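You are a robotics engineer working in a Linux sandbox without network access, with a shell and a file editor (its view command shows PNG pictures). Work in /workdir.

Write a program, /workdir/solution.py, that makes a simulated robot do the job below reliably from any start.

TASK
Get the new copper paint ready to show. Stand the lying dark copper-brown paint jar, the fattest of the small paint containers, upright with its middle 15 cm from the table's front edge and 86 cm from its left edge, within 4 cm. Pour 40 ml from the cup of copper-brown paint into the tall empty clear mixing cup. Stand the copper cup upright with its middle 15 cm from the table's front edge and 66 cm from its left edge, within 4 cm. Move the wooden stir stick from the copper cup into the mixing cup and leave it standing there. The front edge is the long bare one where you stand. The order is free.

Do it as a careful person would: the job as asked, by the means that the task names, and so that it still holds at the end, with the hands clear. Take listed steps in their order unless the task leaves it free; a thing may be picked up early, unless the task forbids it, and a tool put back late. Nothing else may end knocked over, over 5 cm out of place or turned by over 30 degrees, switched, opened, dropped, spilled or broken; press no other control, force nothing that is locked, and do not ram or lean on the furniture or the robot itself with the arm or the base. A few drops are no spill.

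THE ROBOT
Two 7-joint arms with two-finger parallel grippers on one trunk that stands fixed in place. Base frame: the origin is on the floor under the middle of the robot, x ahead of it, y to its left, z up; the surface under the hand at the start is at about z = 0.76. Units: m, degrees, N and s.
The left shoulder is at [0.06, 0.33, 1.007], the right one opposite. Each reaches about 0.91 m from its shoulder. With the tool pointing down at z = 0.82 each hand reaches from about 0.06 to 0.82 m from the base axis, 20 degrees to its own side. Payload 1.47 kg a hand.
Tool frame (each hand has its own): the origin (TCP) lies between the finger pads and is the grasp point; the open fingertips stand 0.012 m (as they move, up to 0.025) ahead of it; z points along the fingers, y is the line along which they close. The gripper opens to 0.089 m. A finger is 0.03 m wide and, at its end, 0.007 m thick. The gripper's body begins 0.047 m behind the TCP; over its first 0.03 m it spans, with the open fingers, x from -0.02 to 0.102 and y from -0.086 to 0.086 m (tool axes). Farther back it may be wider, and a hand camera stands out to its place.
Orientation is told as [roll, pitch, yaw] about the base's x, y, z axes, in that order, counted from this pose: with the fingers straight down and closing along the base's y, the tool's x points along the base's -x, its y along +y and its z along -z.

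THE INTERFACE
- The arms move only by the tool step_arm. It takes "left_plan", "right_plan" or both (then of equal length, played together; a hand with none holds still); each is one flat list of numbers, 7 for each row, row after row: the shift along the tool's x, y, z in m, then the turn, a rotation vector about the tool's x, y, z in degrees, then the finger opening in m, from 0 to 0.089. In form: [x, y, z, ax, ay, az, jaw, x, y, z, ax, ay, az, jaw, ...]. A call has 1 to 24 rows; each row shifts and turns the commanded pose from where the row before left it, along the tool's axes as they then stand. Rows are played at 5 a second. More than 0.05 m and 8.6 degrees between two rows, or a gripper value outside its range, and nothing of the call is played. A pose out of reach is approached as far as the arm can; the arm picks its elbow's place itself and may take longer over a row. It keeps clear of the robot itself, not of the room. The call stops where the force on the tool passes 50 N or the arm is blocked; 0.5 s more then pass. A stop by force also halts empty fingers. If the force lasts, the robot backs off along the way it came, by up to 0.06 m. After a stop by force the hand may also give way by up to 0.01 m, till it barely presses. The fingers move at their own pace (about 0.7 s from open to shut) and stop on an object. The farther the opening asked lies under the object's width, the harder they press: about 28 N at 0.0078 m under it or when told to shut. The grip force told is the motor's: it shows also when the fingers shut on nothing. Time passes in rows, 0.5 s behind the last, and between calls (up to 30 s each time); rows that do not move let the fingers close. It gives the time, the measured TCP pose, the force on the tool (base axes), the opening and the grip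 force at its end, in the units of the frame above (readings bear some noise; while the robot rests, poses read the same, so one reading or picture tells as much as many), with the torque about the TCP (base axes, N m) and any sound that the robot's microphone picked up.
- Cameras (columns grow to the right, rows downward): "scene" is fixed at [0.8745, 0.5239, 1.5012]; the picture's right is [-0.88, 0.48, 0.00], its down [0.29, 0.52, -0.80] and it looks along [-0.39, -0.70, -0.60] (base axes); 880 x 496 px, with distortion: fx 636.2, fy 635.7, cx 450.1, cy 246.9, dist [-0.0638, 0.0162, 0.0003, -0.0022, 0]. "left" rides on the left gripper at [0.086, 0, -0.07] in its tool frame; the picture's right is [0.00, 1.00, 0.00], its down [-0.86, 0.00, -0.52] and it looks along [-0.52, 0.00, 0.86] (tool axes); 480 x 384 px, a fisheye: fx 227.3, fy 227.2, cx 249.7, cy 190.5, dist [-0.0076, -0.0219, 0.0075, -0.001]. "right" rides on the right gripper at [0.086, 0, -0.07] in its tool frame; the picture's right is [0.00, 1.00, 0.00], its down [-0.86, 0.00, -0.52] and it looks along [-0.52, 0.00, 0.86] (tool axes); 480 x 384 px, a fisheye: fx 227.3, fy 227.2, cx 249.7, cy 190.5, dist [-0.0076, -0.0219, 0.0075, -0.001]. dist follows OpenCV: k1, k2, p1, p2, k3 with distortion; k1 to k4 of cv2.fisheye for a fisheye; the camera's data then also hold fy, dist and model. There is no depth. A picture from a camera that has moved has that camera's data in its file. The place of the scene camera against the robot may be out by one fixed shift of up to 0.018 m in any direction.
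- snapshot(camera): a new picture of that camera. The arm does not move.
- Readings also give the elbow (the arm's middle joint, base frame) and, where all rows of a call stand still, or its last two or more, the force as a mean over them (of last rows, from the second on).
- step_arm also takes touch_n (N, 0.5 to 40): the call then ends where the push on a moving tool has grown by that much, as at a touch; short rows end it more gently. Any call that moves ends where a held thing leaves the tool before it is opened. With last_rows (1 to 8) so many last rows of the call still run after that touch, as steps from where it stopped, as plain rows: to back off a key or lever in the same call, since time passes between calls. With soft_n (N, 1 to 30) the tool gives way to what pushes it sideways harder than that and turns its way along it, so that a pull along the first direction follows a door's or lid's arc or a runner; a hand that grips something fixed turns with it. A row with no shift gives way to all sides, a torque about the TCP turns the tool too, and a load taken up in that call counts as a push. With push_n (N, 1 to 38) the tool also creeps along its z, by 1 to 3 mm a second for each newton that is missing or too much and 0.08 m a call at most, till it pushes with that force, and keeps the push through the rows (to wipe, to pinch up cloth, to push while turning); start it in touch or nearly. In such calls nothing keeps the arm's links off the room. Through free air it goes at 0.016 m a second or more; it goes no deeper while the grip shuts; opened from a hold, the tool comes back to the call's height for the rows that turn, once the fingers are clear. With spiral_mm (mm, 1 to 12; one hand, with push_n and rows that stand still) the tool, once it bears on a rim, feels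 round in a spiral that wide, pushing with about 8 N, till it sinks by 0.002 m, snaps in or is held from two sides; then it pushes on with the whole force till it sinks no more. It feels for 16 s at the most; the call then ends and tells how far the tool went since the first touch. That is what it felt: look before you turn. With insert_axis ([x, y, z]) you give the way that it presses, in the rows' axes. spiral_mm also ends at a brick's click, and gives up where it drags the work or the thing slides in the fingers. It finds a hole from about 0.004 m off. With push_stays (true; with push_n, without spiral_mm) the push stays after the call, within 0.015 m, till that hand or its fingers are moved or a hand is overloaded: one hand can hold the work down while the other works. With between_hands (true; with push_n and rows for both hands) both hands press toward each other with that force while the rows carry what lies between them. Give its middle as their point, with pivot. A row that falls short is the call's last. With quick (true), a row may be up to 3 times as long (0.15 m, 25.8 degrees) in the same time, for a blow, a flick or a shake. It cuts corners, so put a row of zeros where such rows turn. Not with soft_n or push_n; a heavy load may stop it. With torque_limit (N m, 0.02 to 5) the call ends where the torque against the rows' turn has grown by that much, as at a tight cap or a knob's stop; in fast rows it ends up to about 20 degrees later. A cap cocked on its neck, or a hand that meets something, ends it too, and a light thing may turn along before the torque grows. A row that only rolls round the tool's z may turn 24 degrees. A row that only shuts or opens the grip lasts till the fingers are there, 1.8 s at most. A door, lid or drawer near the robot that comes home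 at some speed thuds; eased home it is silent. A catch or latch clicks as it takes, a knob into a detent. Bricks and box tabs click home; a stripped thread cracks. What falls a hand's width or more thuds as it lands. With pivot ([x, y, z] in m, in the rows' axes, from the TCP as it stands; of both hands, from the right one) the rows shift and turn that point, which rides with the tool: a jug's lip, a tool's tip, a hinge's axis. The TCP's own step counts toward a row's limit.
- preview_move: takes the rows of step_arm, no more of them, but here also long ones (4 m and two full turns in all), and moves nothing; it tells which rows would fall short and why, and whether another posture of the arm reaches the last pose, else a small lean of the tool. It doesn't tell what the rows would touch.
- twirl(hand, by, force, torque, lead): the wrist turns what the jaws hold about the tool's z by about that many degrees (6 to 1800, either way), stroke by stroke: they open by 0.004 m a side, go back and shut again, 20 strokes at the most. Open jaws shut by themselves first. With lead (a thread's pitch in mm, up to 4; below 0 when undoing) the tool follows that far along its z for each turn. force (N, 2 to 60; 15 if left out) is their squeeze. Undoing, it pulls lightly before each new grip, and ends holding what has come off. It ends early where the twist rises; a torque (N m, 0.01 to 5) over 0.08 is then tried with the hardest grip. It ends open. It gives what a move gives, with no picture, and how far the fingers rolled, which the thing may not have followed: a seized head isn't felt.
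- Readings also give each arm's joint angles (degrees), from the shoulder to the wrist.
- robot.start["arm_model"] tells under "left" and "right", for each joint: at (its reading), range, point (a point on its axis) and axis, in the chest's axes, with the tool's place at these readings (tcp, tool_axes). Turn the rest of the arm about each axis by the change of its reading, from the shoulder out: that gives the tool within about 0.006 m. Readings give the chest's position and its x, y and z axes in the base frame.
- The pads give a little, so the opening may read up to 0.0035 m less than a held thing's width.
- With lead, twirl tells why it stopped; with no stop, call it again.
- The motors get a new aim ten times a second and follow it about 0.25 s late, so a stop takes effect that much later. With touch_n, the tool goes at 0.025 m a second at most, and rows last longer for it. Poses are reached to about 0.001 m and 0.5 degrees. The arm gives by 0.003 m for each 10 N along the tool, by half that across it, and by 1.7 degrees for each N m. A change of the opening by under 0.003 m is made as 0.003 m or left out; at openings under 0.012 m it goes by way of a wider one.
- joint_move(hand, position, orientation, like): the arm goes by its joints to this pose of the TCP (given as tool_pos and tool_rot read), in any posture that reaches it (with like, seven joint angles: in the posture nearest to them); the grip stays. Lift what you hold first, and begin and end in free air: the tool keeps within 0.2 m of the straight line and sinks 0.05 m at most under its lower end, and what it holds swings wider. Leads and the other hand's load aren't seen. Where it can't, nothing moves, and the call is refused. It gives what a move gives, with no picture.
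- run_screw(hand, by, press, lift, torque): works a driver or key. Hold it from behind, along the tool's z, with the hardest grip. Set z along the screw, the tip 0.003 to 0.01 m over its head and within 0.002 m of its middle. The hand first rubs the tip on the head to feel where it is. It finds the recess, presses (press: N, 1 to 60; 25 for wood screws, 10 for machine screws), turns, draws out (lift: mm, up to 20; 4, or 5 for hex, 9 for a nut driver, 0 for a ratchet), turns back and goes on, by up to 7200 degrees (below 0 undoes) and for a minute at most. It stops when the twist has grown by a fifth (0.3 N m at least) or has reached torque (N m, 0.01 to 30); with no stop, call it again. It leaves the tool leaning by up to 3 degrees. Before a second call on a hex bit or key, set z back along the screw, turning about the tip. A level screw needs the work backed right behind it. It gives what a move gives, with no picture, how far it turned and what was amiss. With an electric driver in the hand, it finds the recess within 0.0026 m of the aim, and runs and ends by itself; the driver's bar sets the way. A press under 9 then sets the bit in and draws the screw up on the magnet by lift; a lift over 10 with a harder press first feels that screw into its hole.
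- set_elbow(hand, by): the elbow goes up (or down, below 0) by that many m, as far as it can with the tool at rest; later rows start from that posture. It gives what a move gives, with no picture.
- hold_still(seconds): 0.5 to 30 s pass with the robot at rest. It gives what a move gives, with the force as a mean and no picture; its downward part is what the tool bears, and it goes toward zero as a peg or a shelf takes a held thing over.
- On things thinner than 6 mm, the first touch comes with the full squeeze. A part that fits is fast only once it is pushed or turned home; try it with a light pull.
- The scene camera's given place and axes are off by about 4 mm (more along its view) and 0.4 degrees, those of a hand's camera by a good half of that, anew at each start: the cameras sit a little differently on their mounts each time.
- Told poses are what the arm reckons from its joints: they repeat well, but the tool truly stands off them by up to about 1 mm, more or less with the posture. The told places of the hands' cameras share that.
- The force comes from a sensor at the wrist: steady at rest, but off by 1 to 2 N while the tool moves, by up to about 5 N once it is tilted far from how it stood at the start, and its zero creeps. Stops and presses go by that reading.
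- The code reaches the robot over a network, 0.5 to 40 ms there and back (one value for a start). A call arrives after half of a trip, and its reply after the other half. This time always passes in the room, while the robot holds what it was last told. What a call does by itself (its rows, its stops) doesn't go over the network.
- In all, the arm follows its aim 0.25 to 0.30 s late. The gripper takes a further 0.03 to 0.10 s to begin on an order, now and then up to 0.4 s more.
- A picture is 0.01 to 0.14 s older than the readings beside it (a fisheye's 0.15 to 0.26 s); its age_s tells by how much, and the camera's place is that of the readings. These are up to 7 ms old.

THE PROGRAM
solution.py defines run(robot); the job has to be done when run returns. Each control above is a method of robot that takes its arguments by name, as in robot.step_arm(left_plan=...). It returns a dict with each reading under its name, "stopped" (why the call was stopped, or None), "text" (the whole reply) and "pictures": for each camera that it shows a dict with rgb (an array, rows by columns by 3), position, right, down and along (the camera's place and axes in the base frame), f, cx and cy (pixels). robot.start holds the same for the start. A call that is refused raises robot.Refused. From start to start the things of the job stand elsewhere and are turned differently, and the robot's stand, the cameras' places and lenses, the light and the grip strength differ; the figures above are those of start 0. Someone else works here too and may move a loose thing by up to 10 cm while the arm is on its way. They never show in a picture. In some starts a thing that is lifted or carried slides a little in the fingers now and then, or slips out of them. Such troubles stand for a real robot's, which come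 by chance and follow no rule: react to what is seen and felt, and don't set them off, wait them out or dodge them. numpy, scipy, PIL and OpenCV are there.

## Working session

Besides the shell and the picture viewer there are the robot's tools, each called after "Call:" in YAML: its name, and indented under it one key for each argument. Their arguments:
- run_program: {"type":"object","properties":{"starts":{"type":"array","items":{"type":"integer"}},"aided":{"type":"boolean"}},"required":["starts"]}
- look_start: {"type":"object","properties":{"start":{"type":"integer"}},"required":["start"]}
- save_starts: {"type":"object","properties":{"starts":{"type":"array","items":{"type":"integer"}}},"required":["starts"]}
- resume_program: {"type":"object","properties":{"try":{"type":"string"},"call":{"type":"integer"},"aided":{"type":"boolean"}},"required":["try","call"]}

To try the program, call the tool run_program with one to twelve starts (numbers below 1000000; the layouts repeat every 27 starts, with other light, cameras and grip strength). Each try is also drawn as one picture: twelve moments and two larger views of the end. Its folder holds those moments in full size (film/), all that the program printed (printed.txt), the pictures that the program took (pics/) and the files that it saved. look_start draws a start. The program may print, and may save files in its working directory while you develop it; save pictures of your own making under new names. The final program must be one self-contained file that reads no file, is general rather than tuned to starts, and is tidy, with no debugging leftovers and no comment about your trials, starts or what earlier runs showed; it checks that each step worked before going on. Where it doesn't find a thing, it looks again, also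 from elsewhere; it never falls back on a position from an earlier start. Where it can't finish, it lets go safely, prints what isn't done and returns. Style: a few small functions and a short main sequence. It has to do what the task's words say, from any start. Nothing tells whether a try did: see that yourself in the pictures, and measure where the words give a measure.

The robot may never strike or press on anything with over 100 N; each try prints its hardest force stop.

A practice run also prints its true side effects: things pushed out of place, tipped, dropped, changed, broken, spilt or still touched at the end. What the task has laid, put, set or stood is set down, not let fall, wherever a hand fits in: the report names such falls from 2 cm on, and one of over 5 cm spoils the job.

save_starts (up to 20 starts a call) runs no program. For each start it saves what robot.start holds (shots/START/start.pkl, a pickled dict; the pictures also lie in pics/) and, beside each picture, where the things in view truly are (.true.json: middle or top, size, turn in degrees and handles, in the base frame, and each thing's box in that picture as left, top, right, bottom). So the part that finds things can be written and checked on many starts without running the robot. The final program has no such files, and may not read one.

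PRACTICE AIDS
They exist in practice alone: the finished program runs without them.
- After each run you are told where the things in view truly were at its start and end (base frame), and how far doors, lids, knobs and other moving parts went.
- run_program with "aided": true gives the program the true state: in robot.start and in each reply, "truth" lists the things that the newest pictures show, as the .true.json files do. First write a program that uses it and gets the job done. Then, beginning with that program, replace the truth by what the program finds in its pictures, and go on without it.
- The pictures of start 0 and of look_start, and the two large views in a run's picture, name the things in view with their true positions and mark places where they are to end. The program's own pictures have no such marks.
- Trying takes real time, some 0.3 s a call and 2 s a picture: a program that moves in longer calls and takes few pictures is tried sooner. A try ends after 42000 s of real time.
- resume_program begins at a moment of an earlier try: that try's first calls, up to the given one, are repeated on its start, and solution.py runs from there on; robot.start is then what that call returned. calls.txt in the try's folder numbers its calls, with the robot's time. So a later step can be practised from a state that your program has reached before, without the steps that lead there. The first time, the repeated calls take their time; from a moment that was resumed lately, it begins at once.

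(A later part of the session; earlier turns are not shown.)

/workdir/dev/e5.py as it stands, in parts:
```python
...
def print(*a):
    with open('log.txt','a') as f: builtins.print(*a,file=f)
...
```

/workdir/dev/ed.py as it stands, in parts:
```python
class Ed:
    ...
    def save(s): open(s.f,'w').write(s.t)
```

```bash
cd /workdir && cat dev/s1.py
```

```text
"""Get the copper paint ready to show: stir stick, 40 ml of paint, cup and jar.

The left hand moves the stick, pours, and sets the copper cup down. The right hand
watches the paint's level through the mixing cup's wall and stands the jar up.
Lengths are in m and angles in degrees, in the robot's base frame. A "spot" is a
point with z = 0, and a "pose" on the table is [x, y, heading].
"""
import numpy as np
from scipy.ndimage import gaussian_filter, map_coordinates, maximum_filter
from scipy.spatial.transform import Rotation

JAR_GOAL, CUP_GOAL = (0.15, 0.86), (0.15, 0.66)  # from the front edge, from the left edge
POUR_ML, POUR_TOLERANCE_ML = 40, 3
ATTEMPTS = 4

TABLE_Z = 0.761
RIM_Z, RIM_RADIUS = TABLE_Z + 0.089, 0.0355
FLOOR_Z, FLOOR_RADIUS, FLARE = TABLE_Z + 0.002, 0.0234, 0.125  # a cup's inside
JAR_RADIUS, JAR_LENGTH, CAP_RADIUS = 0.025, 0.098, 0.0205
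STICK_LEAN = 30
STICK_MIDDLE = np.array([0.019, 0, TABLE_Z + 0.07])  # from its cup's spot, leaning along x

UP = np.array([0.0, 0.0, 1.0])
TOOL_DOWN = np.diag([-1.0, 1.0, -1.0])
CAMERA, FINGERTIPS = np.array([0.086, 0, -0.07]), np.array([0, 0, 0.022])  # tool axes
OPEN = 0.089
TRAVEL_Z, CLOSE_VIEW_Z, WIDE_VIEW_Z = TABLE_Z + 0.2, TABLE_Z + 0.3, TABLE_Z + 0.43
LIFT = UP * 0.15  # takes a held thing over the cups and their sticks
LOOKOUTS = {"left": [(0.56, 0.02), (0.38, 0.05), (0.68, 0.2), (0.5, -0.15), (0.45, 0.3)],
            "right": [(0.72, -0.2), (0.42, -0.2), (0.7, -0.42), (0.58, 0.0), (0.4, -0.45)]}


class Trouble(Exception):
    """A step did not go as planned."""


# ---------------------------------------------------------------- geometry

def heading(angle):
    angle = np.radians(angle)
    return np.stack([np.cos(angle), np.sin(angle), 0 * angle], -1)


def bearing(vector):
    return np.degrees(np.arctan2(vector[1], vector[0]))


def spot(point):
    return np.array([point[0], point[1], 0.0])


def apart(a, b):
    return np.linalg.norm(spot(a) - spot(b))


def turn(axis, angle):
    return Rotation.from_rotvec(np.multiply(axis, angle), degrees=True).as_matrix()


def aim(head, lean):
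    """Tool axes with the camera's side toward head and the fingers leaning that way."""
    return turn(UP, head) @ turn([0, 1, 0], -lean) @ np.diag([1.0, -1.0, -1.0])


def grid(*axes):
    return np.stack(np.meshgrid(*axes, indexing="ij"), -1)


def circle(radius, z):
    return heading(np.arange(0, 360, 9)) * radius + UP * z


def placed(points, poses):
    """A model's points in the base frame, once for each pose."""
    x, y, angle = (np.reshape(v, v.shape + (1,) * (points.ndim - 1)) for v in np.moveaxis(poses, -1, 0))
    flat = (points[..., 0] + 1j * points[..., 1]) * np.exp(1j * np.radians(angle)) + x + 1j * y
    return np.stack([flat.real, flat.imag, points[..., 2] + 0 * x], -1)


def mirrored(lines):
    """Points along straight lines and along their mirror images in y."""
    half = np.array([np.linspace(a, b, 12) for a, b in lines])
    return np.concatenate([half, half * [1, -1, 1]])


def search(score, start, spans, counts):
    """Coarse-to-fine grid search; gives the best score and its parameters."""
    best, spans, counts = np.array(start, float), np.array(spans, float), np.array(counts)
    steps = grid(*[np.linspace(-1, 1, n) for n in counts]).reshape(-1, len(counts))
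    for _ in range(3):
        tried = best + steps * spans
        scores = score(tried)
        best, spans = tried[scores.argmax()], spans * 3 / counts
    return scores.max(), best


# ---------------------------------------------------------------- seeing

class Picture:
    """A hand camera's picture, as colour and edge maps that are read at points in space."""

    def __init__(self, data, shift):
        self.data, self.eye = data, data["position"] + shift
        self.axes = np.column_stack([data["right"], data["down"], data["along"]])
        rgb = gaussian_filter(data["rgb"].astype(float), (0.6, 0.6, 0))
        ahead = rgb[20:200, 100:380].reshape(-1, 3)
        white = np.median(ahead[ahead[:, 1] >= np.median(ahead[:, 1])], 0)
        r, g, b = np.moveaxis(np.log(rgb / white + 0.03), -1, 0)
        red, blue = r - g, b - g
        self.light = np.exp(g)
        self.copper = (red + 0.5 * np.minimum(blue, 0) > 0.12) & (red < 0.9) & (blue < 0.3 * red)
        self.wood = (red > 0.12) & (-blue > red) & (-blue < 2.2 * red) & (blue > -0.7)
        self.cream = (red > 0) & (blue < -0.06) & (blue > -0.35) & ~self.copper
        self.grey_green = (red < -0.035) & (red > -0.25) & (abs(blue) < 0.12)
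        self.vivid = np.hypot(red, blue) > 0.7
        down, right = np.gradient(g)
        slope = right + 1j * down
        self.edges = gaussian_filter(slope ** 2, 1.5) / (gaussian_filter(abs(slope) ** 2, 1.5) + 0.005 ** 2)
        self.contrast = abs(slope) * self.light

    def pixels(self, points):
        """Column + 1j * row of points seen through the fisheye."""
        data = self.data
        x, y, z = np.moveaxis((points - self.eye) @ self.axes, -1, 0)
        off_axis = np.hypot(x, y) + 1e-9
        angle = np.arctan2(off_axis, z)
        scale = angle * np.polyval([*data["dist"][::-1], 1], angle ** 2) / off_axis
        return data["cx"] - 0.5 + data["f"] * x * scale + 1j * (data["cy"] - 0.5 + data["fy"] * y * scale)

    def at(self, image, points):
        where = self.pixels(points)
        return map_coordinates(image * 1.0, [where.imag, where.real], order=1)

    def traced(self, curves):
        """How well edges, however faint, run along most of each curve: 1 at best."""
        tangent = np.gradient(self.pixels(curves), axis=-1)
        along = -(self.at(self.edges, curves) * np.exp(-2j * np.angle(tangent))).real
        return np.percentile(along, [20, 30, 40, 50], axis=-1).mean(0)

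    def peaks(self, score, least):
        """Spots below the camera where a score peaks, the best first."""
        across = np.arange(-0.21, 0.21, 0.003)
        spots = grid(across, across, 0.0)[:, :, 0] + spot(self.eye)
        scores = score(spots)
        found = (scores > least) & (scores == maximum_filter(scores, 29))
        return spots[found][np.argsort(-scores[found])]

    def rings(self, radius, z, least):
        """The spots of level rings of this radius at this height, the clearest first."""
        def score(spots):
            return self.traced(placed(circle(radius, z), spots))
        return [search(score, peak, [0.003, 0.003, 0], [7, 7, 1])[1] for peak in self.peaks(score, least)]

    def shape(self, parts, seeds, spread, least):
        """The pose near a seed at which every (colour map, points) part of a model shows."""
        def score(poses):
            shares = [self.at(image, placed(points.reshape(-1, 3), poses)).mean(-1) for image, points in parts]
            return np.prod(shares, 0) ** (1 / len(parts))
        fits = [search(score, seed, [spread, spread, 180], [7, 7, 31]) for seed in seeds]
        best, pose = max(fits, key=lambda fit: fit[0], default=(0, None))
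        return pose if best > least else None


def camera_shift(picture, position, axes):
    """How far the camera sits off its told place, in tool axes, by the open fingers' outline."""
    outline = mirrored([((-0.0147, 0.0447, -0.022), (-0.0147, 0.0447, 0.009)),
                        ((-0.012, 0.0447, 0.0107), (0.011, 0.0447, 0.0107)),
                        ((0.0145, 0.0475, 0.0107), (0.0145, 0.051, 0.0107)),
                        ((0.0145, 0.052, 0.009), (0.0145, 0.052, -0.003))]).reshape(-1, 3)

    def score(shifts):
        return picture.at(picture.contrast, position + (outline - shifts[:, None]) @ axes.T).mean(-1)
    return search(score, [0, 0, 0], [0.008] * 3, [17] * 3)[1]


def find_corner(picture):
    """The pose of the table's front left corner, heading along its left edge."""
    edges = np.array([np.linspace((0, -0.02, 0), (0, -0.55, 0), 20), np.linspace((0.02, 0, 0), (0.4, 0, 0), 20)])
    inward = np.array([[[1, 0, 0]], [[0, -1, 0]]])

    def fit(start, span, margin):
        def score(poses):
            inner, outer = (picture.at(picture.light, placed(edges + UP * TABLE_Z + inward * side, poses))
                            for side in (margin, -margin))
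            return np.sqrt(np.maximum((inner - outer).mean(-1), 0).prod(-1))
        return search(score, start, [span, span, 8], [25, 25, 11])
    rough = fit(spot(picture.eye) + [-0.15, 0.25, 0], 0.3, 0.025)[1]
    contrast, corner = fit(rough, 0.05, 0.005)
    return corner if contrast > 0.15 else None


def find_mixing_cup(picture):
    """The spot of the upright cup whose wall is clear."""
    for cup in picture.rings(RIM_RADIUS, RIM_Z, 0.5):
        if np.median(picture.at(picture.light, cup + circle(0.031, RIM_Z - 0.03))) > 0.68:
            return cup
    return None


def find_copper_cup(picture):
    """The spot of the upright cup that has copper paint in it and a stained wall."""
    def copper(cup):
        wall, paint = cup + circle(0.031, RIM_Z - 0.03), cup + circle(0.015, FLOOR_Z + 0.005)
        stained = np.median(picture.at(picture.light, wall)) < 0.55
        other = picture.at(picture.vivid & ~picture.copper, cup + circle(0.02, RIM_Z)).mean()
        return stained * picture.at(picture.copper, paint).mean() - other
    cup = max(picture.rings(RIM_RADIUS, RIM_Z, 0.5), key=copper, default=None)
    return cup if cup is not None and copper(cup) > 0.4 else None


def cup_stands_at(picture, cup):
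    return any(apart(ring, cup) < 0.007 for ring in picture.rings(RIM_RADIUS, RIM_Z, 0.3))


def stick_parts(picture, middle, lean):
    """The stick's bare wood and what lies around it; then the same for its painted end."""
    def points(along, across):
        return grid(0.0, across, along).reshape(-1, 3) @ turn([0, 1, 0], lean).T + middle
    bare, painted = np.linspace(-0.02, 0.068, 12), np.linspace(-0.068, -0.04, 4)
    around = np.concatenate([points(bare, [-0.0125, 0.0125]), points([0.08, 0.085], [-0.005, 0.005])])
    return [(picture.wood, points(bare, [-0.006, 0, 0.006])), (~picture.wood, around),
            (picture.light < 0.5, points(painted, [-0.005, 0.005])),
            (picture.light > 0.6, points(painted, [-0.014, 0.014]))]


def find_standing_stick(picture, cup):
    """The pose of the stick in this cup, heading the way it leans."""
    return picture.shape(stick_parts(picture, STICK_MIDDLE, STICK_LEAN)[:2], [cup], 0.003, 0.75)


def find_lying_stick(picture):
    """The pose of the stick lying on the table, heading toward its clean end."""
    seeds = picture.peaks(lambda spots: gaussian_filter(picture.at(picture.wood, spots + UP * TABLE_Z), 6), 0.2)
    return picture.shape(stick_parts(picture, UP * FLOOR_Z, 90), seeds, 0.035, 0.85)


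def find_lying_jar(picture):
    """The pose of the lying jar, heading toward its cap."""
    def band(start, end, radius):
        over = np.roll(heading(np.linspace(30, 150, 7)), 1, -1) * radius + UP * (TABLE_Z + JAR_RADIUS)
        return np.linspace(over + [start, 0, 0], over + [end, 0, 0], 4)
    z = TABLE_Z + JAR_RADIUS
    parts = [(picture.grey_green, band(0.038, 0.048, CAP_RADIUS)),
             (picture.copper, band(0.002, 0.03, JAR_RADIUS)),
             (picture.cream, band(-0.034, -0.004, JAR_RADIUS)),
             (picture.copper, band(-0.045, -0.041, JAR_RADIUS)),
             (~picture.copper, mirrored([((-0.045, 0.031, z), (0.045, 0.031, z))]))]
    seeds = picture.peaks(lambda spots: gaussian_filter(picture.at(picture.copper, spots + UP * (z + 0.02)), 4), 0.4)
    jar = picture.shape(parts, seeds, 0.02, 0.65)
    if jar is None:
        return None
    outline = mirrored([((-0.042, JAR_RADIUS, z), (-0.008, JAR_RADIUS, z)), ((-0.005, JAR_RADIUS, z), (0.028, JAR_RADIUS, z)),
                        ((0.037, 0, z + CAP_RADIUS), (0.037, 0.012, z + 0.017))])

    def score(poses):
        return np.sqrt(picture.at(picture.contrast, placed(outline, poses))).mean((-1, -2))
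    return search(score, jar, [0.003, 0.003, 6], [9, 9, 9])[1]


def find_standing_jar(picture):
    """The spot of the upright jar, by the round top of its cap."""
    z = TABLE_Z + JAR_LENGTH
    for jar in picture.rings(CAP_RADIUS, z, 0.65):
        if picture.at(picture.grey_green, jar + circle(0.014, z)).mean() > 0.7:
            return jar
    return None


def room_beside(picture, jar, side):
    """The free gap on the lying jar's left (+1) or right (-1) side."""
    gaps = np.arange(0.003, 0.0201, 0.0005)
    strips = grid(np.linspace(0.006, 0.028, 8), side * (JAR_RADIUS + gaps), TABLE_Z + 0.018)[:, :, 0]
    taken = picture.at(picture.vivid, placed(strips, jar)).mean(0) > 0.3
    return gaps[taken].min(initial=gaps[-1])


def cup_from_side(picture, cup):
    """The mixing cup's spot by its outline seen from the side; None unless it is at this spot."""
    near, foot = heading(np.linspace(-60, 60, 12)), FLOOR_RADIUS + 0.0003
    wall = [heading(77) * (foot + FLARE * height) + UP * (FLOOR_Z + height) for height in (0.003, 0.08)]
    outline = np.array([*mirrored([wall]), near * foot + UP * TABLE_Z, near * RIM_RADIUS + UP * RIM_Z])
    toward = bearing(picture.eye - cup)
    score, pose = search(lambda poses: picture.traced(placed(outline, poses)).mean(-1),
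                         [*cup[:2], toward], [0.025, 0.025, 0], [33, 33, 1])
    nearer, aside, _ = (spot(pose) - cup) @ turn(UP, toward)
    if score < 0.45 or abs(nearer) > 0.014 or abs(aside) > 0.007:
        return None
    return cup + heading(toward + 90) * aside


def paint_ml(picture, cup):
    """The paint in the mixing cup, from its near lower edge to its surface's far edge."""
    def edge(angles, heights):
        """The steepest step in brightness near the last of these heights that shows paint."""
        arc = heading(bearing(picture.eye - cup) + angles)
        points = cup + UP * FLOOR_Z + arc * FLOOR_RADIUS + heights[:, None, None] * (arc * FLARE + UP)
        painted = heights[picture.at(picture.copper, points).mean(-1) > 0.55]
        steps = gaussian_filter(picture.at(picture.light, points).mean(-1), 6, order=1)
        return heights[np.argmax(steps + (abs(heights - painted[-1]) < 0.0025))] if len(painted) else np.nan
    upward = np.arange(-0.006, 0.05, 0.0001)
    depth = np.fmax(0, edge(np.r_[125:150:2, 211:236:2], upward) - edge(np.r_[-30:31:3], upward[::-1]))
    top = FLOOR_RADIUS + FLARE * depth
    return 1e6 * np.pi / 3 * depth * (FLOOR_RADIUS ** 2 + FLOOR_RADIUS * top + top ** 2)
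```

```bash
cd /workdir && cat dev/s2.py
```

```text
# ---------------------------------------------------------------- moving

class Arm:
    """One arm with its gripper and its camera."""

    def __init__(self, robot, side):
        self.robot, self.side, self.reply = robot, side, robot.start
        self.shoulder = np.array([0.06, 0.33 if side == "left" else -0.33, 1.007])
        self.home = np.array([0.44, 0.38 if side == "left" else -0.5, 1.1]), aim(0, 28)
        self.jaw, self.camera_shift = OPEN, np.zeros(3)
        self.taken = None  # where the held thing was picked up: position, axes, opening
        self.least_width = 0.0
        self.picture, self.seen = None, {}

    def read(self, name):
        return np.array(self.reply[f"{self.side}_{name}"])

    @property
    def position(self):
        return self.read("tool_pos")

    @property
    def axes(self):
        return Rotation.from_euler("xyz", self.read("tool_rot"), degrees=True).as_matrix() @ TOOL_DOWN

    def outward(self, point):
        return bearing(spot(point) - self.shoulder)

    def facing(self, pose):
        """The pose's heading or its opposite, whichever points away from the shoulder."""
        return pose[2] + 180 * (heading(pose[2]) @ heading(self.outward(pose)) < 0)

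    def reaching(self, point, head, part, lean=10):
        """The most upright tool pose within reach that brings a part of the hand to a point."""
        for lean in range(lean, 61):
            axes = aim(head, lean)
            position = point - axes @ part
            x, y, z = (self.shoulder - position) @ axes
            if np.hypot(np.hypot(x, y) - 0.076, z + 0.247) < 0.625:  # from shoulder to wrist
                break
        return position, axes

    def follow(self, poses, **options):
        """Play tool poses as rows; tells whether something stopped the arm."""
        rows = [[*((there - here) @ axes), *Rotation.from_matrix(axes.T @ turned).as_rotvec(degrees=True), self.jaw]
                for (here, axes), (there, turned) in zip([(self.position, self.axes)] + poses, poses)]
        for first in range(0, len(rows), 24):
            plan = np.ravel(rows[first:first + 24]).tolist()
            self.reply = self.robot.step_arm(**{f"{self.side}_plan": plan}, **options)
            stopped = self.reply["stopped"] or ""
            if self.taken and ("left the tool" in stopped or self.read("grip_width") < self.least_width):
                self.taken = None
                raise Trouble("the held thing slipped out of the fingers")
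            if stopped:
                return True
        return False

    def line(self, position, axes, step):
        here, start = self.position, self.axes
        swing = Rotation.from_matrix(axes @ start.T).as_rotvec(degrees=True)
        count = int(max(np.linalg.norm(position - here) / step, np.linalg.norm(swing) / 7)) + 1
        return [(here + (position - here) * part, turn(swing, part) @ start) for part in np.arange(1, count + 1) / count]

    def arrive(self, poses, **options):
        """Follow poses, and make sure that the last one is reached."""
        if self.follow(poses, **options):
            raise Trouble(f"the {self.side} hand met something: {self.reply['stopped']}")
        if np.linalg.norm(self.position - poses[-1][0]) > 0.008 or abs(self.axes - poses[-1][1]).max() > 0.08:
            raise Trouble(f"the {self.side} hand fell short of {poses[-1][0].round(2)}")

    def move(self, position, axes, step=0.015, **options):
        self.arrive(self.line(position, axes, step), **options)

    def travel(self, position, axes):
        """Go to a pose by way of a height that clears the things on the table."""
        step = 0.025 if self.taken else 0.045
        if self.position[2] < TRAVEL_Z - 0.02:
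            self.follow(self.line(spot(self.position) + UP * TRAVEL_Z, self.axes, step))
        if position[2] < TRAVEL_Z - 0.02:
            self.move(spot(position) + UP * TRAVEL_Z, axes, step)
        if np.linalg.norm(self.position - position) > 0.004 or abs(self.axes - axes).max() > 0.03:
            self.move(position, axes, step)

    def set_jaw(self, jaw):
        self.jaw = jaw
        self.follow([(self.position, self.axes)])

    def grasp(self, jaws, width, margin):
        """Close by these openings on a thing, and check by its width that it is held."""
        opening = self.jaw
        for jaw in jaws:
            self.set_jaw(jaw)
        if abs(self.read("grip_width") - width) > margin:
            self.release(opening)
            raise Trouble("the fingers did not close on the thing")
        self.taken, self.least_width = (self.position, self.axes, opening), width - margin

    def release(self, jaw):
        self.taken = None
        self.set_jaw(jaw)
        self.follow(self.line(self.position - self.axes[:, 2] * 0.07, self.axes, 0.015))

    def touch_down(self, position, axes):
        """Lower the hand to about this pose, until it or its load meets the table."""
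        self.move(position + UP * 0.025, axes, 0.02)
        if not self.follow(self.line(position - UP * 0.015, axes, 0.003), touch_n=3.5):
            raise Trouble("the table was not felt")
        if self.position[2] > position[2] + 0.021:
            raise Trouble("something lies in the way")

    def put_back(self):
        """Set a held thing down where it was picked up."""
        position, axes, opening = self.taken
        for stage in ((spot(self.position) + UP * position[2] + LIFT, self.axes), (position + LIFT, axes)):
            self.follow(self.line(*stage, 0.025))
        self.follow(self.line(position, axes, 0.008), touch_n=4)
        self.release(opening)

    def park(self):
        self.travel(*self.home)
        if self.read("joint angles")[5] < 0:  # a wrist that has flipped over cuts the reach
            self.unfold()

    def unfold(self):
        """Go home by the joints, with the wrist in mid range, and check the camera's mount."""
        position, axes = self.home
        self.reply = self.robot.joint_move(
            hand=self.side, position=position.tolist(), like=[0, -20, 0, 110, 0, 90, 0],
            orientation=Rotation.from_matrix(axes @ TOOL_DOWN).as_euler("xyz", degrees=True).tolist())
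        self.set_jaw(OPEN)
        self.camera_shift += camera_shift(self.look(), self.position, self.axes)

    def look(self):
        self.robot.hold_still(seconds=0.5)  # a picture is older than the pose that comes with it
        data = self.robot.snapshot(camera=self.side)["pictures"][self.side]
        self.picture = Picture(data, self.axes @ self.camera_shift)
        return self.picture

    def look_down(self, where, z):
        if not self.taken:
            self.jaw = OPEN
        self.travel(*self.reaching(spot(where) + UP * z, self.outward(where), CAMERA))
        return self.look()

    def locate(self, find, z=CLOSE_VIEW_Z):
        """Look where a thing was last seen, then all around, until it shows from straight above."""
        views = [(where, WIDE_VIEW_Z) for where in LOOKOUTS[self.side]]
        for view in ([(self.seen[find], z)] if find in self.seen else []) + views:
            for _ in range(3):
                found = find(self.look_down(*view))
                if found is None or apart(found, self.shoulder) > 0.88:
                    break
                if view[1] == z and apart(found, view[0]) < 0.03:
                    self.seen[find] = found
                    return found
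                view = found, z
        raise Trouble(f"cannot {find.__name__.replace('_', ' ')}")


# ---------------------------------------------------------------- the stick

def stick_in_cup(cup, direction, lean):
    """The middle and the axes (z along it, y across its face) of a stick standing in a cup."""
    return spot(cup) + turn(UP, direction) @ STICK_MIDDLE, turn(UP, direction) @ turn([0, 1, 0], lean)


def take_standing_stick(arm, cup, stick):
    middle, frame = stick_in_cup(stick, stick[2], STICK_LEAN)
    across = arm.facing(stick + [0, 0, 90]) - stick[2]
    position, axes = middle + frame[:, 2] * 0.072, frame @ aim(across, 22)
    arm.jaw = 0.03
    arm.travel(position + frame[:, 2] * 0.06, axes)
    if not cup_stands_at(arm.look(), cup):
        raise Trouble("the copper cup has moved")
    arm.move(position, axes)
    arm.grasp([0.0], 0.002, 0.0013)
    return middle, frame


def take_fallen_stick(arm):
    stick = arm.locate(find_lying_stick)
    middle, frame = spot(stick) + UP * TABLE_Z, turn(UP, stick[2]) @ turn([0, 1, 0], 90)
    end, head = middle + frame[:, 2] * 0.058, arm.facing(stick)
    arm.jaw = 0.03
    arm.travel(*arm.reaching(end + LIFT * 1.1, head, FINGERTIPS, lean=0))
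    arm.touch_down(*arm.reaching(end, head, FINGERTIPS, lean=0))
    arm.move(arm.position + UP * 0.0007, arm.axes)  # so that the fingertips slide freely
    arm.grasp([0.012], 0.017, 0.004)
    return middle, frame


def stick_is_moved(job):
    job.right.park()
    cup = job.left.locate(find_mixing_cup)
    return find_standing_stick(job.left.picture, cup) is not None


def move_stick(job):
    """Stand the stick in the mixing cup, leaning away from where the paint will be poured."""
    arm = job.left
    cup = arm.locate(find_copper_cup)
    stick = find_standing_stick(arm.picture, cup)
    middle, frame = take_fallen_stick(arm) if stick is None else take_standing_stick(arm, cup, stick)
    offset, grip = (arm.position - middle) @ frame, frame.T @ arm.axes
    arm.follow(arm.line(arm.position + LIFT, arm.axes, 0.02))
    cup = arm.seen[find_mixing_cup]
    for _ in range(ATTEMPTS):
        middle, frame = stick_in_cup(cup, -120, STICK_LEAN - 4)
        frame = max(frame, frame @ turn(UP, 180), key=lambda f: (f @ grip)[:, 2] @ (heading(arm.outward(cup)) - UP))
        position, axes = middle + frame @ offset + UP * 0.005, frame @ grip
        arm.travel(position + LIFT, axes)
        if stick is None or cup_stands_at(arm.look(), cup):  # a stick taken off the table hides the cup
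            arm.move(position, axes)
            return arm.release(0.024)
        cup = arm.locate(find_mixing_cup, WIDE_VIEW_Z)
    raise Trouble("the mixing cup does not stay in its place")


# ---------------------------------------------------------------- the paint and its cup

CUP_LEAN, POUR_HEAD = 63, -80
ML_PER_DEGREE = 4  # what tipping a cup of this shape lets out, once it runs
RIM_IN_TOOL = np.array([0.009, 0, 0.037]) @ aim(0, CUP_LEAN)  # the middle of the held cup's rim


def cup_pose(cup):
    """The tool pose that holds, from the side, a cup standing at this spot."""
    axes = aim(np.interp(cup[0], [0.4, 0.62], [-105, -65]), CUP_LEAN)
    return spot(cup) + UP * RIM_Z - axes @ RIM_IN_TOOL, axes


def pour_pose(mixing_cup, tilt):
    """The tool pose that tips the held cup sideways, with its lip over the mixing cup."""
    tipping = turn(heading(POUR_HEAD), -tilt)
    axes = tipping @ aim(POUR_HEAD, CUP_LEAN)
    lip = mixing_cup - heading(POUR_HEAD + 45) * 0.006 + UP * (RIM_Z + np.interp(tilt, [0, 40, 62], [0.15, 0.085, 0.037]))
    return lip - tipping @ heading(POUR_HEAD + 90) * RIM_RADIUS - axes @ RIM_IN_TOOL, axes


def take_cup(arm, cup):
    position, axes = cup_pose(cup)
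    back = -spot(axes[:, 2])
    arm.travel(position - axes[:, 2] * 0.08, axes)
    if not cup_stands_at(arm.look(), cup):
        raise Trouble("the copper cup has moved")
    arm.move(position, axes)
    arm.grasp([0.072, 0.0578], 0.063, 0.0048)
    arm.move(position + UP * 0.012 + back * 0.016, axes, 0.01)
    arm.move(position + LIFT + back * 0.045, axes, 0.02)


def put_cup(arm, goal):
    position, axes = cup_pose(goal)
    arm.move(position + LIFT, axes, 0.02)
    arm.touch_down(position, axes)
    arm.release(OPEN)
    arm.seen[find_copper_cup] = goal


def watch_cup(arm, cup):
    """Bring the camera low beside the cup, where it sees the level through the wall."""
    axes = aim(-105, -42)
    arm.travel(cup + heading(-105) * 0.135 + UP * RIM_Z, axes)
    arm.move(cup + heading(-105) * 0.085 + UP * (TABLE_Z + 0.065), axes)


def measure_paint(job, cup):
    seen = cup_from_side(job.right.look(), cup)
    if seen is None:
        raise Trouble("the mixing cup has moved")
    job.ml_by_level = paint_ml(job.right.picture, seen)
    return job.ml_by_level


def tip_cup(arm, cup, start, end):
    tilts = np.linspace(start, end, int(abs(end - start) / 3) + 3)[1:]
    arm.arrive([pour_pose(cup, tilt) for tilt in tilts])
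    return end


def dose(job, cup):
    """Tip the held cup steadily until enough has run; the tilt keeps count should the level lag."""
    job.left.travel(*pour_pose(cup, 0))
    before, tilt, offsets = measure_paint(job, cup), 0, []
    try:
        while job.poured < POUR_ML - 1 and tilt < 90:
            tilt = tip_cup(job.left, cup, tilt, max(48, tilt + (0.6 if offsets else 1.5)))
            if measure_paint(job, cup) > before + 2:
                offsets.append(job.ml_by_level - ML_PER_DEGREE * tilt)
                job.ml_by_tilt = sorted(offsets)[-2:][0] + ML_PER_DEGREE * tilt  # the highest may be a splash
    finally:
        tip_cup(job.left, cup, tilt, 0)
    measure_paint(job, cup)


def paint_is_poured(job):
    return job.poured > POUR_ML - POUR_TOLERANCE_ML


def pour_paint(job):
    mixing_cup = job.left.locate(find_mixing_cup)
    copper_cup = job.left.locate(find_copper_cup)
    if find_standing_stick(job.left.picture, copper_cup) is not None:
        raise Trouble("the stick would fall out of the copper cup")
    watch_cup(job.right, mixing_cup)
    measure_paint(job, mixing_cup)
    if not paint_is_poured(job):
        take_cup(job.left, copper_cup)
        dose(job, mixing_cup)
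        put_cup(job.left, job.cup_goal)
    job.right.release(OPEN)


def cup_is_placed(job):
    job.right.park()
    return apart(job.left.locate(find_copper_cup), job.cup_goal) < 0.025


def place_cup(job):
    take_cup(job.left, job.left.seen[find_copper_cup])
    put_cup(job.left, job.cup_goal)


# ---------------------------------------------------------------- the jar

JAR_HEAD, JAR_LEAN = 105, 54
JAR_IN_TOOL = np.array([0.009, 0, -0.008]) @ aim(0, JAR_LEAN)  # the middle of the jar held to stand


def jar_pose(middle, lean):
    axes = aim(JAR_HEAD, lean)
    return middle - axes @ JAR_IN_TOOL, axes


def find_jar(picture):
    jar = find_standing_jar(picture)
    return find_lying_jar(picture) if jar is None else jar


def take_lying_jar(arm, jar):
    """Slip the fingers down between the jar and its neighbours, grip and lift; gives the grip."""
    def over(height):
        grip = spot(jar) + heading(jar[2]) * 0.012 + heading(jar[2] + 90) * (left - right) / 2
        return arm.reaching(grip + UP * (TABLE_Z + JAR_RADIUS - 0.003 + height), arm.facing(jar), FINGERTIPS)
    left, right = (np.clip(room_beside(arm.picture, jar, side) - 0.0085, 0, 0.01) for side in (1, -1))
    arm.jaw = 2 * JAR_RADIUS + max(left + right, 0.005)
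    arm.travel(*over(0.15))
    arm.move(*over(0.055), 0.03)
    expected, jar = jar, find_lying_jar(arm.look())
    if jar is None or apart(jar, expected) > 0.01 or heading(jar[2]) @ heading(expected[2]) < 0.98:
        raise Trouble("the jar has moved")
    arm.move(*over(0.02))
    arm.move(*over(0), 0.004, touch_n=15)
    arm.grasp([0.04], 2 * JAR_RADIUS, 0.005)
    grip = turn(UP, -jar[2]) @ (arm.position - spot(jar)) * [1, 0, 1], turn(UP, -jar[2]) @ arm.axes
    arm.arrive([over(height) for height in np.linspace(0.01, 0.16, 10)])
    return grip


def jar_is_placed(job):
    job.left.park()
    jar = job.right.locate(find_jar)
    return find_standing_jar(job.right.picture) is not None and apart(jar, job.jar_goal) < 0.025


def place_jar(job):
    """Lay the jar on the bare table, where the hand can take it from the cap's side; then stand it up."""
    arm, jar = job.right, job.right.seen[find_jar]
    standing = UP * (TABLE_Z + JAR_LENGTH / 2)
    if find_standing_jar(arm.picture) is None:
        offset, axes = (turn(UP, JAR_HEAD) @ part for part in take_lying_jar(arm, jar))
        rest = arm.seen[find_jar] = job.jar_goal + [0.06, -0.12, 0]
        arm.move(rest + offset + LIFT, axes, 0.03)
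        arm.touch_down(rest + offset, axes)
        if arm.facing(jar) != jar[2]:  # held the other way round: it is taken anew from here
            return arm.release(0.06)
        arm.taken = None
        arm.set_jaw(0.06)
        arm.move(*jar_pose(rest + UP * (TABLE_Z + JAR_RADIUS), JAR_LEAN - 90))
    else:
        position, axes = jar_pose(jar + standing, JAR_LEAN)
        arm.travel(position - axes[:, 2] * 0.07, axes)
        arm.move(position, axes)
    arm.grasp([0.04], 2 * JAR_RADIUS, 0.005)
    arm.move(arm.position + UP * 0.05, arm.axes)
    position, axes = jar_pose(job.jar_goal + standing, JAR_LEAN)
    arm.move(position + UP * 0.035, axes)
    arm.touch_down(position, axes)
    arm.release(OPEN)
    arm.seen[find_jar] = job.jar_goal


# ---------------------------------------------------------------- the job

class Job:
    def __init__(self, robot):
        self.robot, self.left, self.right = robot, Arm(robot, "left"), Arm(robot, "right")
        self.jar_goal = self.cup_goal = None
        self.ml_by_level = self.ml_by_tilt = 0.0

    @property
    def poured(self):
        return max(self.ml_by_level, self.ml_by_tilt)

    def back_off(self):
        """Put down whatever is held and bring both hands clear."""
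        for arm in (self.left, self.right):
            try:
                if arm.taken:
                    arm.put_back()
                arm.park()
            except (Trouble, self.robot.Refused) as why:
                print(f"While backing off: {why}")

    def ensure(self, is_done, act):
        """Act until a check shows the step done; tells whether it is."""
        for attempts_left in range(ATTEMPTS, -1, -1):
            try:
                if is_done(self):
                    return True
                if attempts_left:
                    act(self)
            except (Trouble, self.robot.Refused) as why:
                print(f"{act.__name__}: {why}")
                self.back_off()
        return False


def table_is_measured(job):
    return job.cup_goal is not None


def measure_table(job):
    job.left.unfold()
    job.right.unfold()
    for where in [(0.36, 0.42), (0.32, 0.6), (0.45, 0.3)]:
        corner = find_corner(job.left.look_down(where, WIDE_VIEW_Z))
        if corner is not None:
            goals = np.array([[front, -left, 0] for front, left in (JAR_GOAL, CUP_GOAL)])
            job.jar_goal, job.cup_goal = placed(goals, corner)
            return


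STEPS = [("standing the stir stick in the mixing cup", stick_is_moved, move_stick),
         ("pouring the paint", paint_is_poured, pour_paint),
         ("standing the copper cup in its place", cup_is_placed, place_cup),
         ("standing the copper jar in its place", jar_is_placed, place_jar)]


def run(robot):
    job, undone = Job(robot), [name for name, _, _ in STEPS]
    if job.ensure(table_is_measured, measure_table):
        for _ in ("do the steps", "see that they still hold"):
            undone = [name for name, is_done, act in STEPS if not job.ensure(is_done, act)]
    job.back_off()
    if job.poured > POUR_ML + POUR_TOLERANCE_ML:
        undone.append("pouring no more than was asked")
    print(f"Paint in the mixing cup: {job.ml_by_level:.0f} ml by its level, {job.ml_by_tilt:.0f} ml by the tilt.")
    print("Not done: " + "; ".join(undone) if undone else "All done.")
```

```bash
cd /workdir && cat dev/dbg.py dev/trouble.py mk.py lg.py pv.py mont.py; ls runs/018_start27 runs/018_start2
```

```text
# ======== dev wrapper
import pickle as _pk
def _log(*a):
    with open('log.txt','a') as f: print(*a,file=f)
_N=[0]; _SEEN={}
def _wrap():
    import sys
    f0=Arm.follow
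    def follow(s,poses,**kw):
        try: return f0(s,poses,**kw)
        finally:
            fr=sys._getframe(1); names=[]
            while fr and len(names)<6 and fr.f_code.co_name!='ensure': names.append(fr.f_code.co_name); fr=fr.f_back
            names=[n for n in names if n not in('arrive','move','g')]
            _log(f't={s.reply["time"]}',s.side,'<'.join(names[:3]),poses[-1][0].round(3),'err mm',((s.position-poses[-1][0])*1e3).round(1),'q',s.read('joint angles').round(),'F',s.read('force'),'w',s.read('grip_width'),s.read('finger_force'),s.reply['stopped'] or '',s.reply.get('sound',''))
    Arm.follow=follow
    def look(s):
        s.robot.hold_still(seconds=0.5); r=s.robot.snapshot(camera=s.side); d=r['pictures'][s.side]; s.picture=Picture(d,s.axes@s.camera_shift)
        _pk.dump(dict(d,shift=s.axes@s.camera_shift,truth=r.get('truth')),open(f'p{_N[0]:02d}_{s.side}.pkl','wb')); _log('PIC',_N[0],s.side); _N[0]+=1
        for t in r.get('truth') or []:
            if 'centre' in t and 'yaw' in t and 'riser' not in t['name'] and 'cap' not in t['name']:
                o=_SEEN.get(t['name'])
                if o and np.linalg.norm(np.subtract(o['centre'],t['centre']))>0.0025: _log('CHG',t['name'],o['centre'],'->',t['centre'],t['yaw'],t.get('tilt'))
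                _SEEN[t['name']]=t
        return s.picture
    Arm.look=look
    def w(n):
        f=globals()[n]
        def g(*a):
            v=f(*a); _log('SEE',n,None if v is None else np.round(v*1.0,4)); return v
        g.__name__=n; globals()[n]=g
    for n in 'camera_shift find_corner find_mixing_cup find_copper_cup cup_stands_at find_standing_stick find_lying_stick find_lying_jar find_standing_jar room_beside cup_from_side paint_ml tip_cup'.split():
        if n in globals(): w(n)
    np.set_printoptions(suppress=True,linewidth=200)
_wrap()

# ======== staged mishaps (dev only)
import sys as _sys
def _stack():
    fr=_sys._getframe(2); n=[]
    while fr: n.append(fr.f_code.co_name); fr=fr.f_back
    return '<'.join(x for x in n if x not in('arrive','move','g','follow','ensure','run'))
_JOB=[]
def _drop(a):
    _log('STAGED drop',a.position)
    j=a.jaw; w=min(0.089,float(a.read('grip_width'))+0.024)
    a.robot.step_arm(**{a.side+'_plan':[0]*6+[w]}); a.robot.hold_still(seconds=0.7); a.reply=a.robot.step_arm(**{a.side+'_plan':[0]*6+[j]})
def _drop_at(p):
    def f(a): a.move(np.array(p),a.axes,0.025); _drop(a)
    return f
def _slip(a):
    _log('STAGED slip',a.position); j=a.jaw; t=a.taken; a.taken=None; a.set_jaw(OPEN); a.move(a.position+UP*0.07,a.axes); a.set_jaw(j); a.taken=t
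def _shift(name,by,side,head):
    def f(_):
        job=_JOB[0]; _log('STAGED shift',name,by); a=getattr(job,side)
        keep=[(b,b.position,b.axes,b.jaw) for b in (job.left,job.right)]
        job.left.park(); job.right.park(); a.jaw=OPEN
        R=aim(head,55 if side=='right' else 63); p=spot(_SEEN[name]['centre'])+UP*RIM_Z-R@RIM_IN_TOOL; q=p+[*by,0]
        a.travel(p-R[:,2]*0.08,R); a.move(p,R); a.grasp([0.072,0.057],0.063,0.006); a.move(p+UP*0.02,R); a.move(q+UP*0.02,R); a.touch_down(q,R); a.release(OPEN); a.park()
        for b,pos,ax,j in keep: b.jaw=j; b.travel(pos,ax)
        _log('STAGED end')
    return f
def _shift_jar(by,tw):
    def f(_):
        a=_JOB[0].right; _log('STAGED jar',by); pos,ax,j,pic=a.position,a.axes,a.jaw,a.picture
        jar=a.seen[find_jar]; take_lying_jar(a,jar); p,R,_=a.taken; R=turn(UP,tw)@R
        a.move(p+[*by,0]+LIFT,R,0.02); a.touch_down(p+[*by,0],R); a.release(0.06); a.jaw=j; a.travel(pos,ax); a.picture=pic; _log('STAGED end')
    return f
MIX,COP='empty mixing cup','copper paint cup'
# (stack prefix, nth such call, fraction of its rows played first, action)
SCEN={
 'stick_mid':[('travel<move_stick',1,0.5,_drop)],
 'stick_low':[('move_stick',1,0.35,_drop)],
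 'stick_top':[('move_stick',1,0.9,_drop)],
 'stick_far':[('travel<move_stick',1,0.2,_drop_at([0.47,0.15,1.0]))],
 'jar_low':[('take_lying_jar<place_jar',4,0.3,_drop)],
 'jar_carry':[('place_jar',1,0.8,_drop)],
 'jar_stand':[('place_jar',4,0.5,_drop)],
 'cup_low':[('take_cup<pour_paint',3,0.0,_slip)],
 'mix_early':[('travel<take_standing_stick',1,0,_shift(MIX,(-0.07,-0.06),'right',25))],
 'mix_late':[('travel<take_cup',1,0,_shift(MIX,(-0.03,0.09),'right',25))],
 'mix_right':[('travel<watch_cup',1,0,_shift(MIX,(0.03,-0.09),'right',25))],
 'cop_early':[('travel<take_standing_stick',1,0,_shift(COP,(0.03,0.09),'left',-25))],
 'cop_late':[('travel<take_cup',1,0,_shift(COP,(-0.07,0.06),'left',-65))],
 'jar_moved':[('travel<take_lying_jar',1,0,_shift_jar((-0.03,0.26),15))],
 'redo':[],'weigh':[],
}
_run=run
def run(robot):
    global POUR_ML
    name=PICK[round(robot.start['left_tool_pos'][0]*1e4),round(robot.start['left_tool_pos'][1]*1e4)]; print('SCENARIO',name); ev=[list(e) for e in SCEN[name]]
    i0=Job.__init__
    def init(s,r): i0(s,r); _JOB.append(s)
    Job.__init__=init; f0=Arm.follow
    def follow(s,poses,**kw):
        st=_stack()
        for e in ev:
            if st.startswith(e[0]):
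                e[1]-=1
                if e[1]==0:
                    k=int(len(poses)*e[2])
                    if k: f0(s,poses[:k],**kw)
                    e[3](s); f0(s,[(s.position,s.axes)]); poses=s.line(*poses[-1],0.025)
        return f0(s,poses,**kw)
    Arm.follow=follow
    if name=='redo':
        job=Job(robot); job.ensure(table_is_measured,measure_table); g=job.cup_goal,job.jar_goal
        job.cup_goal,job.jar_goal,POUR_ML=g[0]+[0.03,0.07,0],g[1]+[0.03,-0.07,0],33
        for n,c,a in STEPS: print(job.ensure(c,a))
        job.cup_goal,job.jar_goal,POUR_ML=*g,40; _log('STAGED redo')
        for n,c,a in STEPS[::-1]: print(job.ensure(c,a))
        job.back_off(); print(job.poured)
    elif name=='weigh':
        import cv2
        job=Job(robot); job.ensure(table_is_measured,measure_table); job.cup_goal=job.cup_goal+[0.05,0.12,0]
        for n,c,a in STEPS[:2]: job.ensure(c,a)
        print('level',job.ml_by_level,'tilt',job.ml_by_tilt)
        job.left.park(); a=job.right; a.park(); cup=job.left.seen[find_mixing_cup]
        sc=job.jar_goal+[0.25,-0.55,0]; R=aim(20,55)
        P=lambda c,dz: spot(c)+UP*(RIM_Z+dz)-R@RIM_IN_TOOL
        p=P(cup,0); a.travel(p-R[:,2]*0.08,R); a.move(p,R); a.grasp([0.072,0.056],0.063,0.007); a.move(p+LIFT,R,0.02)
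        q=P(sc,0.018); R=aim(-10,55); a.move(np.array([0.5,sc[1]+0.22,q[2]+0.15]),R,0.025); a.move(q+LIFT,R,0.025); a.touch_down(q,R); a.release(OPEN)
        a.travel(*a.reaching(sc+[-0.12,0,1.04],0,CAMERA,lean=25)); job.robot.hold_still(seconds=2); pic=a.look()
        t=np.arange(-0.05,0.05,0.0004); g=grid(-t[50:200],-t,0.78)[:,:,0]+sc+[-0.1,0,0]
        cv2.imwrite('scale_a.png',np.dstack([pic.at(pic.data['rgb'][...,k],g) for k in(2,1,0)]).astype(np.uint8))
    else: _run(robot)
import sys,pickle
P={}
for a in sys.argv[1:]:
    n,s=a.split(':'); p=pickle.load(open(f'shots/{n}/start.pkl','rb'))['left_tool_pos']; P[round(p[0]*1e4),round(p[1]*1e4)]=s
assert len(P)==len(sys.argv)-1
open('solution.py','w').write(''.join(open(f'dev/{f}.py').read() for f in ('s1','s2','dbg','trouble'))+f'PICK={P}\n')
import sys,re
for f in sys.argv[2:]:
    print('==',f); pour=[]
    for l in open(f+'/log.txt'):
        l=re.sub(' +',' ',l).strip()
        m=re.search(r'err mm \[(.*?)\]',l)
        if 'SEE tip_cup' in l: pour.append(f'@{float(l.split()[-1]):.1f}')
        elif 'SEE paint_ml' in l: pour.append(f'{float(l.split()[-1]):.1f}')
        elif m and max(abs(float(v)) for v in m.group(1).split())>4 and 'touch_down' not in l: print(l[:190])
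        elif re.search(sys.argv[1],l): print(l[:190])
    print(re.sub(r'(@[\d.]+ 0.0 )+','',' '.join(pour))); print(open(f+'/printed.txt').read().strip().replace('\n',' | '))
import sys,pickle,glob,cv2,numpy as np,os
from mont import mont
out,cols,scale=sys.argv[1],int(sys.argv[2]),float(sys.argv[3])
ims=[]
for f in sys.argv[4:]:
    im=np.ascontiguousarray(pickle.load(open(f,'rb'))['rgb'][...,::-1]) if f.endswith('pkl') else cv2.imread(f)
    if im.shape[1]>500 and cols>2: im=cv2.resize(im,(480,270),interpolation=cv2.INTER_AREA)
    cv2.putText(im,f.replace('runs/','').replace('pics/','')[:-4],(2,14),0,0.5,(0,255,255),1); ims.append(im)
mont(ims,cols,out,scale)
import sys,cv2,numpy as np
def mont(files,cols,out,scale=1.0):
    ims=[cv2.imread(f) if isinstance(f,str) else f for f in files]
    ims=[cv2.resize(i,None,fx=scale,fy=scale,interpolation=cv2.INTER_CUBIC if scale>1 else cv2.INTER_AREA) for i in ims]
    h=max(i.shape[0] for i in ims);w=max(i.shape[1] for i in ims)
    rows=(len(ims)+cols-1)//cols
    M=np.zeros((rows*h,cols*w,3),np.uint8)
    for k,i in enumerate(ims):
        r,c=divmod(k,cols);M[r*h:r*h+i.shape[0],c*w:c*w+i.shape[1]]=i
    cv2.imwrite(out,M)
if __name__=='__main__':
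    mont(sys.argv[4:],int(sys.argv[2]),sys.argv[1],float(sys.argv[3]))
runs/018_start2:
calls.txt
film
film.png
log.txt
p00_left.pkl
p01_right.pkl
p02_left.pkl
p03_left.pkl
p04_left.pkl
p05_left.pkl
p06_left.pkl
p07_left.pkl
p08_left.pkl
p09_left.pkl
p10_left.pkl
p11_left.pkl
p12_right.pkl
p13_left.pkl
p14_right.pkl
p15_right.pkl
p16_right.pkl
p17_right.pkl
p18_right.pkl
p19_right.pkl
p20_right.pkl
p21_right.pkl
p22_right.pkl
p23_right.pkl
p24_right.pkl
p25_right.pkl
p26_right.pkl
p27_right.pkl
p28_right.pkl
p29_right.pkl
p30_right.pkl
p31_right.pkl
p32_right.pkl
p33_right.pkl
p34_right.pkl
p35_right.pkl
p36_right.pkl
p37_right.pkl
p38_right.pkl
p39_right.pkl
pics
printed.txt
scale_a.png
solution.py

runs/018_start27:
calls.txt
film
film.png
log.txt
p00_left.pkl
p01_right.pkl
p02_left.pkl
p03_left.pkl
p04_left.pkl
p05_left.pkl
p06_left.pkl
p07_left.pkl
p08_left.pkl
p09_left.pkl
p10_left.pkl
p11_left.pkl
p12_left.pkl
p13_left.pkl
p14_left.pkl
p15_left.pkl
p16_left.pkl
p17_left.pkl
p18_left.pkl
p19_left.pkl
p20_left.pkl
p21_right.pkl
p22_left.pkl
p23_right.pkl
p24_right.pkl
p25_right.pkl
p26_right.pkl
p27_right.pkl
p28_right.pkl
p29_right.pkl
p30_right.pkl
p31_right.pkl
p32_right.pkl
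p33_right.pkl
p34_right.pkl
p35_right.pkl
p36_right.pkl
p37_right.pkl
p38_right.pkl
p39_right.pkl
p40_right.pkl
p41_right.pkl
p42_right.pkl
p43_right.pkl
p44_right.pkl
p45_left.pkl
p46_right.pkl
p47_right.pkl
p48_right.pkl
p49_right.pkl
p50_left.pkl
p51_left.pkl
p52_left.pkl
p53_left.pkl
p54_left.pkl
p55_left.pkl
p56_left.pkl
p57_left.pkl
p58_left.pkl
p59_left.pkl
p60_left.pkl
p61_left.pkl
p62_left.pkl
p63_left.pkl
p64_right.pkl
pics
printed.txt
solution.py
```

```bash
cd /workdir && python - <<'E'
from PIL import Image
ims=[Image.open(f'runs/018_start{s}/scale_a.png') for s in (2,7,10,22,31,33)]
print([i.size for i in ims])
w,h=ims[0].size
M=Image.new('RGB',(w*3,h*2))
for k,i in enumerate(ims): M.paste(i,((k%3)*w,(k//3)*h))
M.save('v/a.png')
E
```

```text
[(250, 150), (250, 150), (250, 150), (250, 150), (250, 150), (250, 150)]
```

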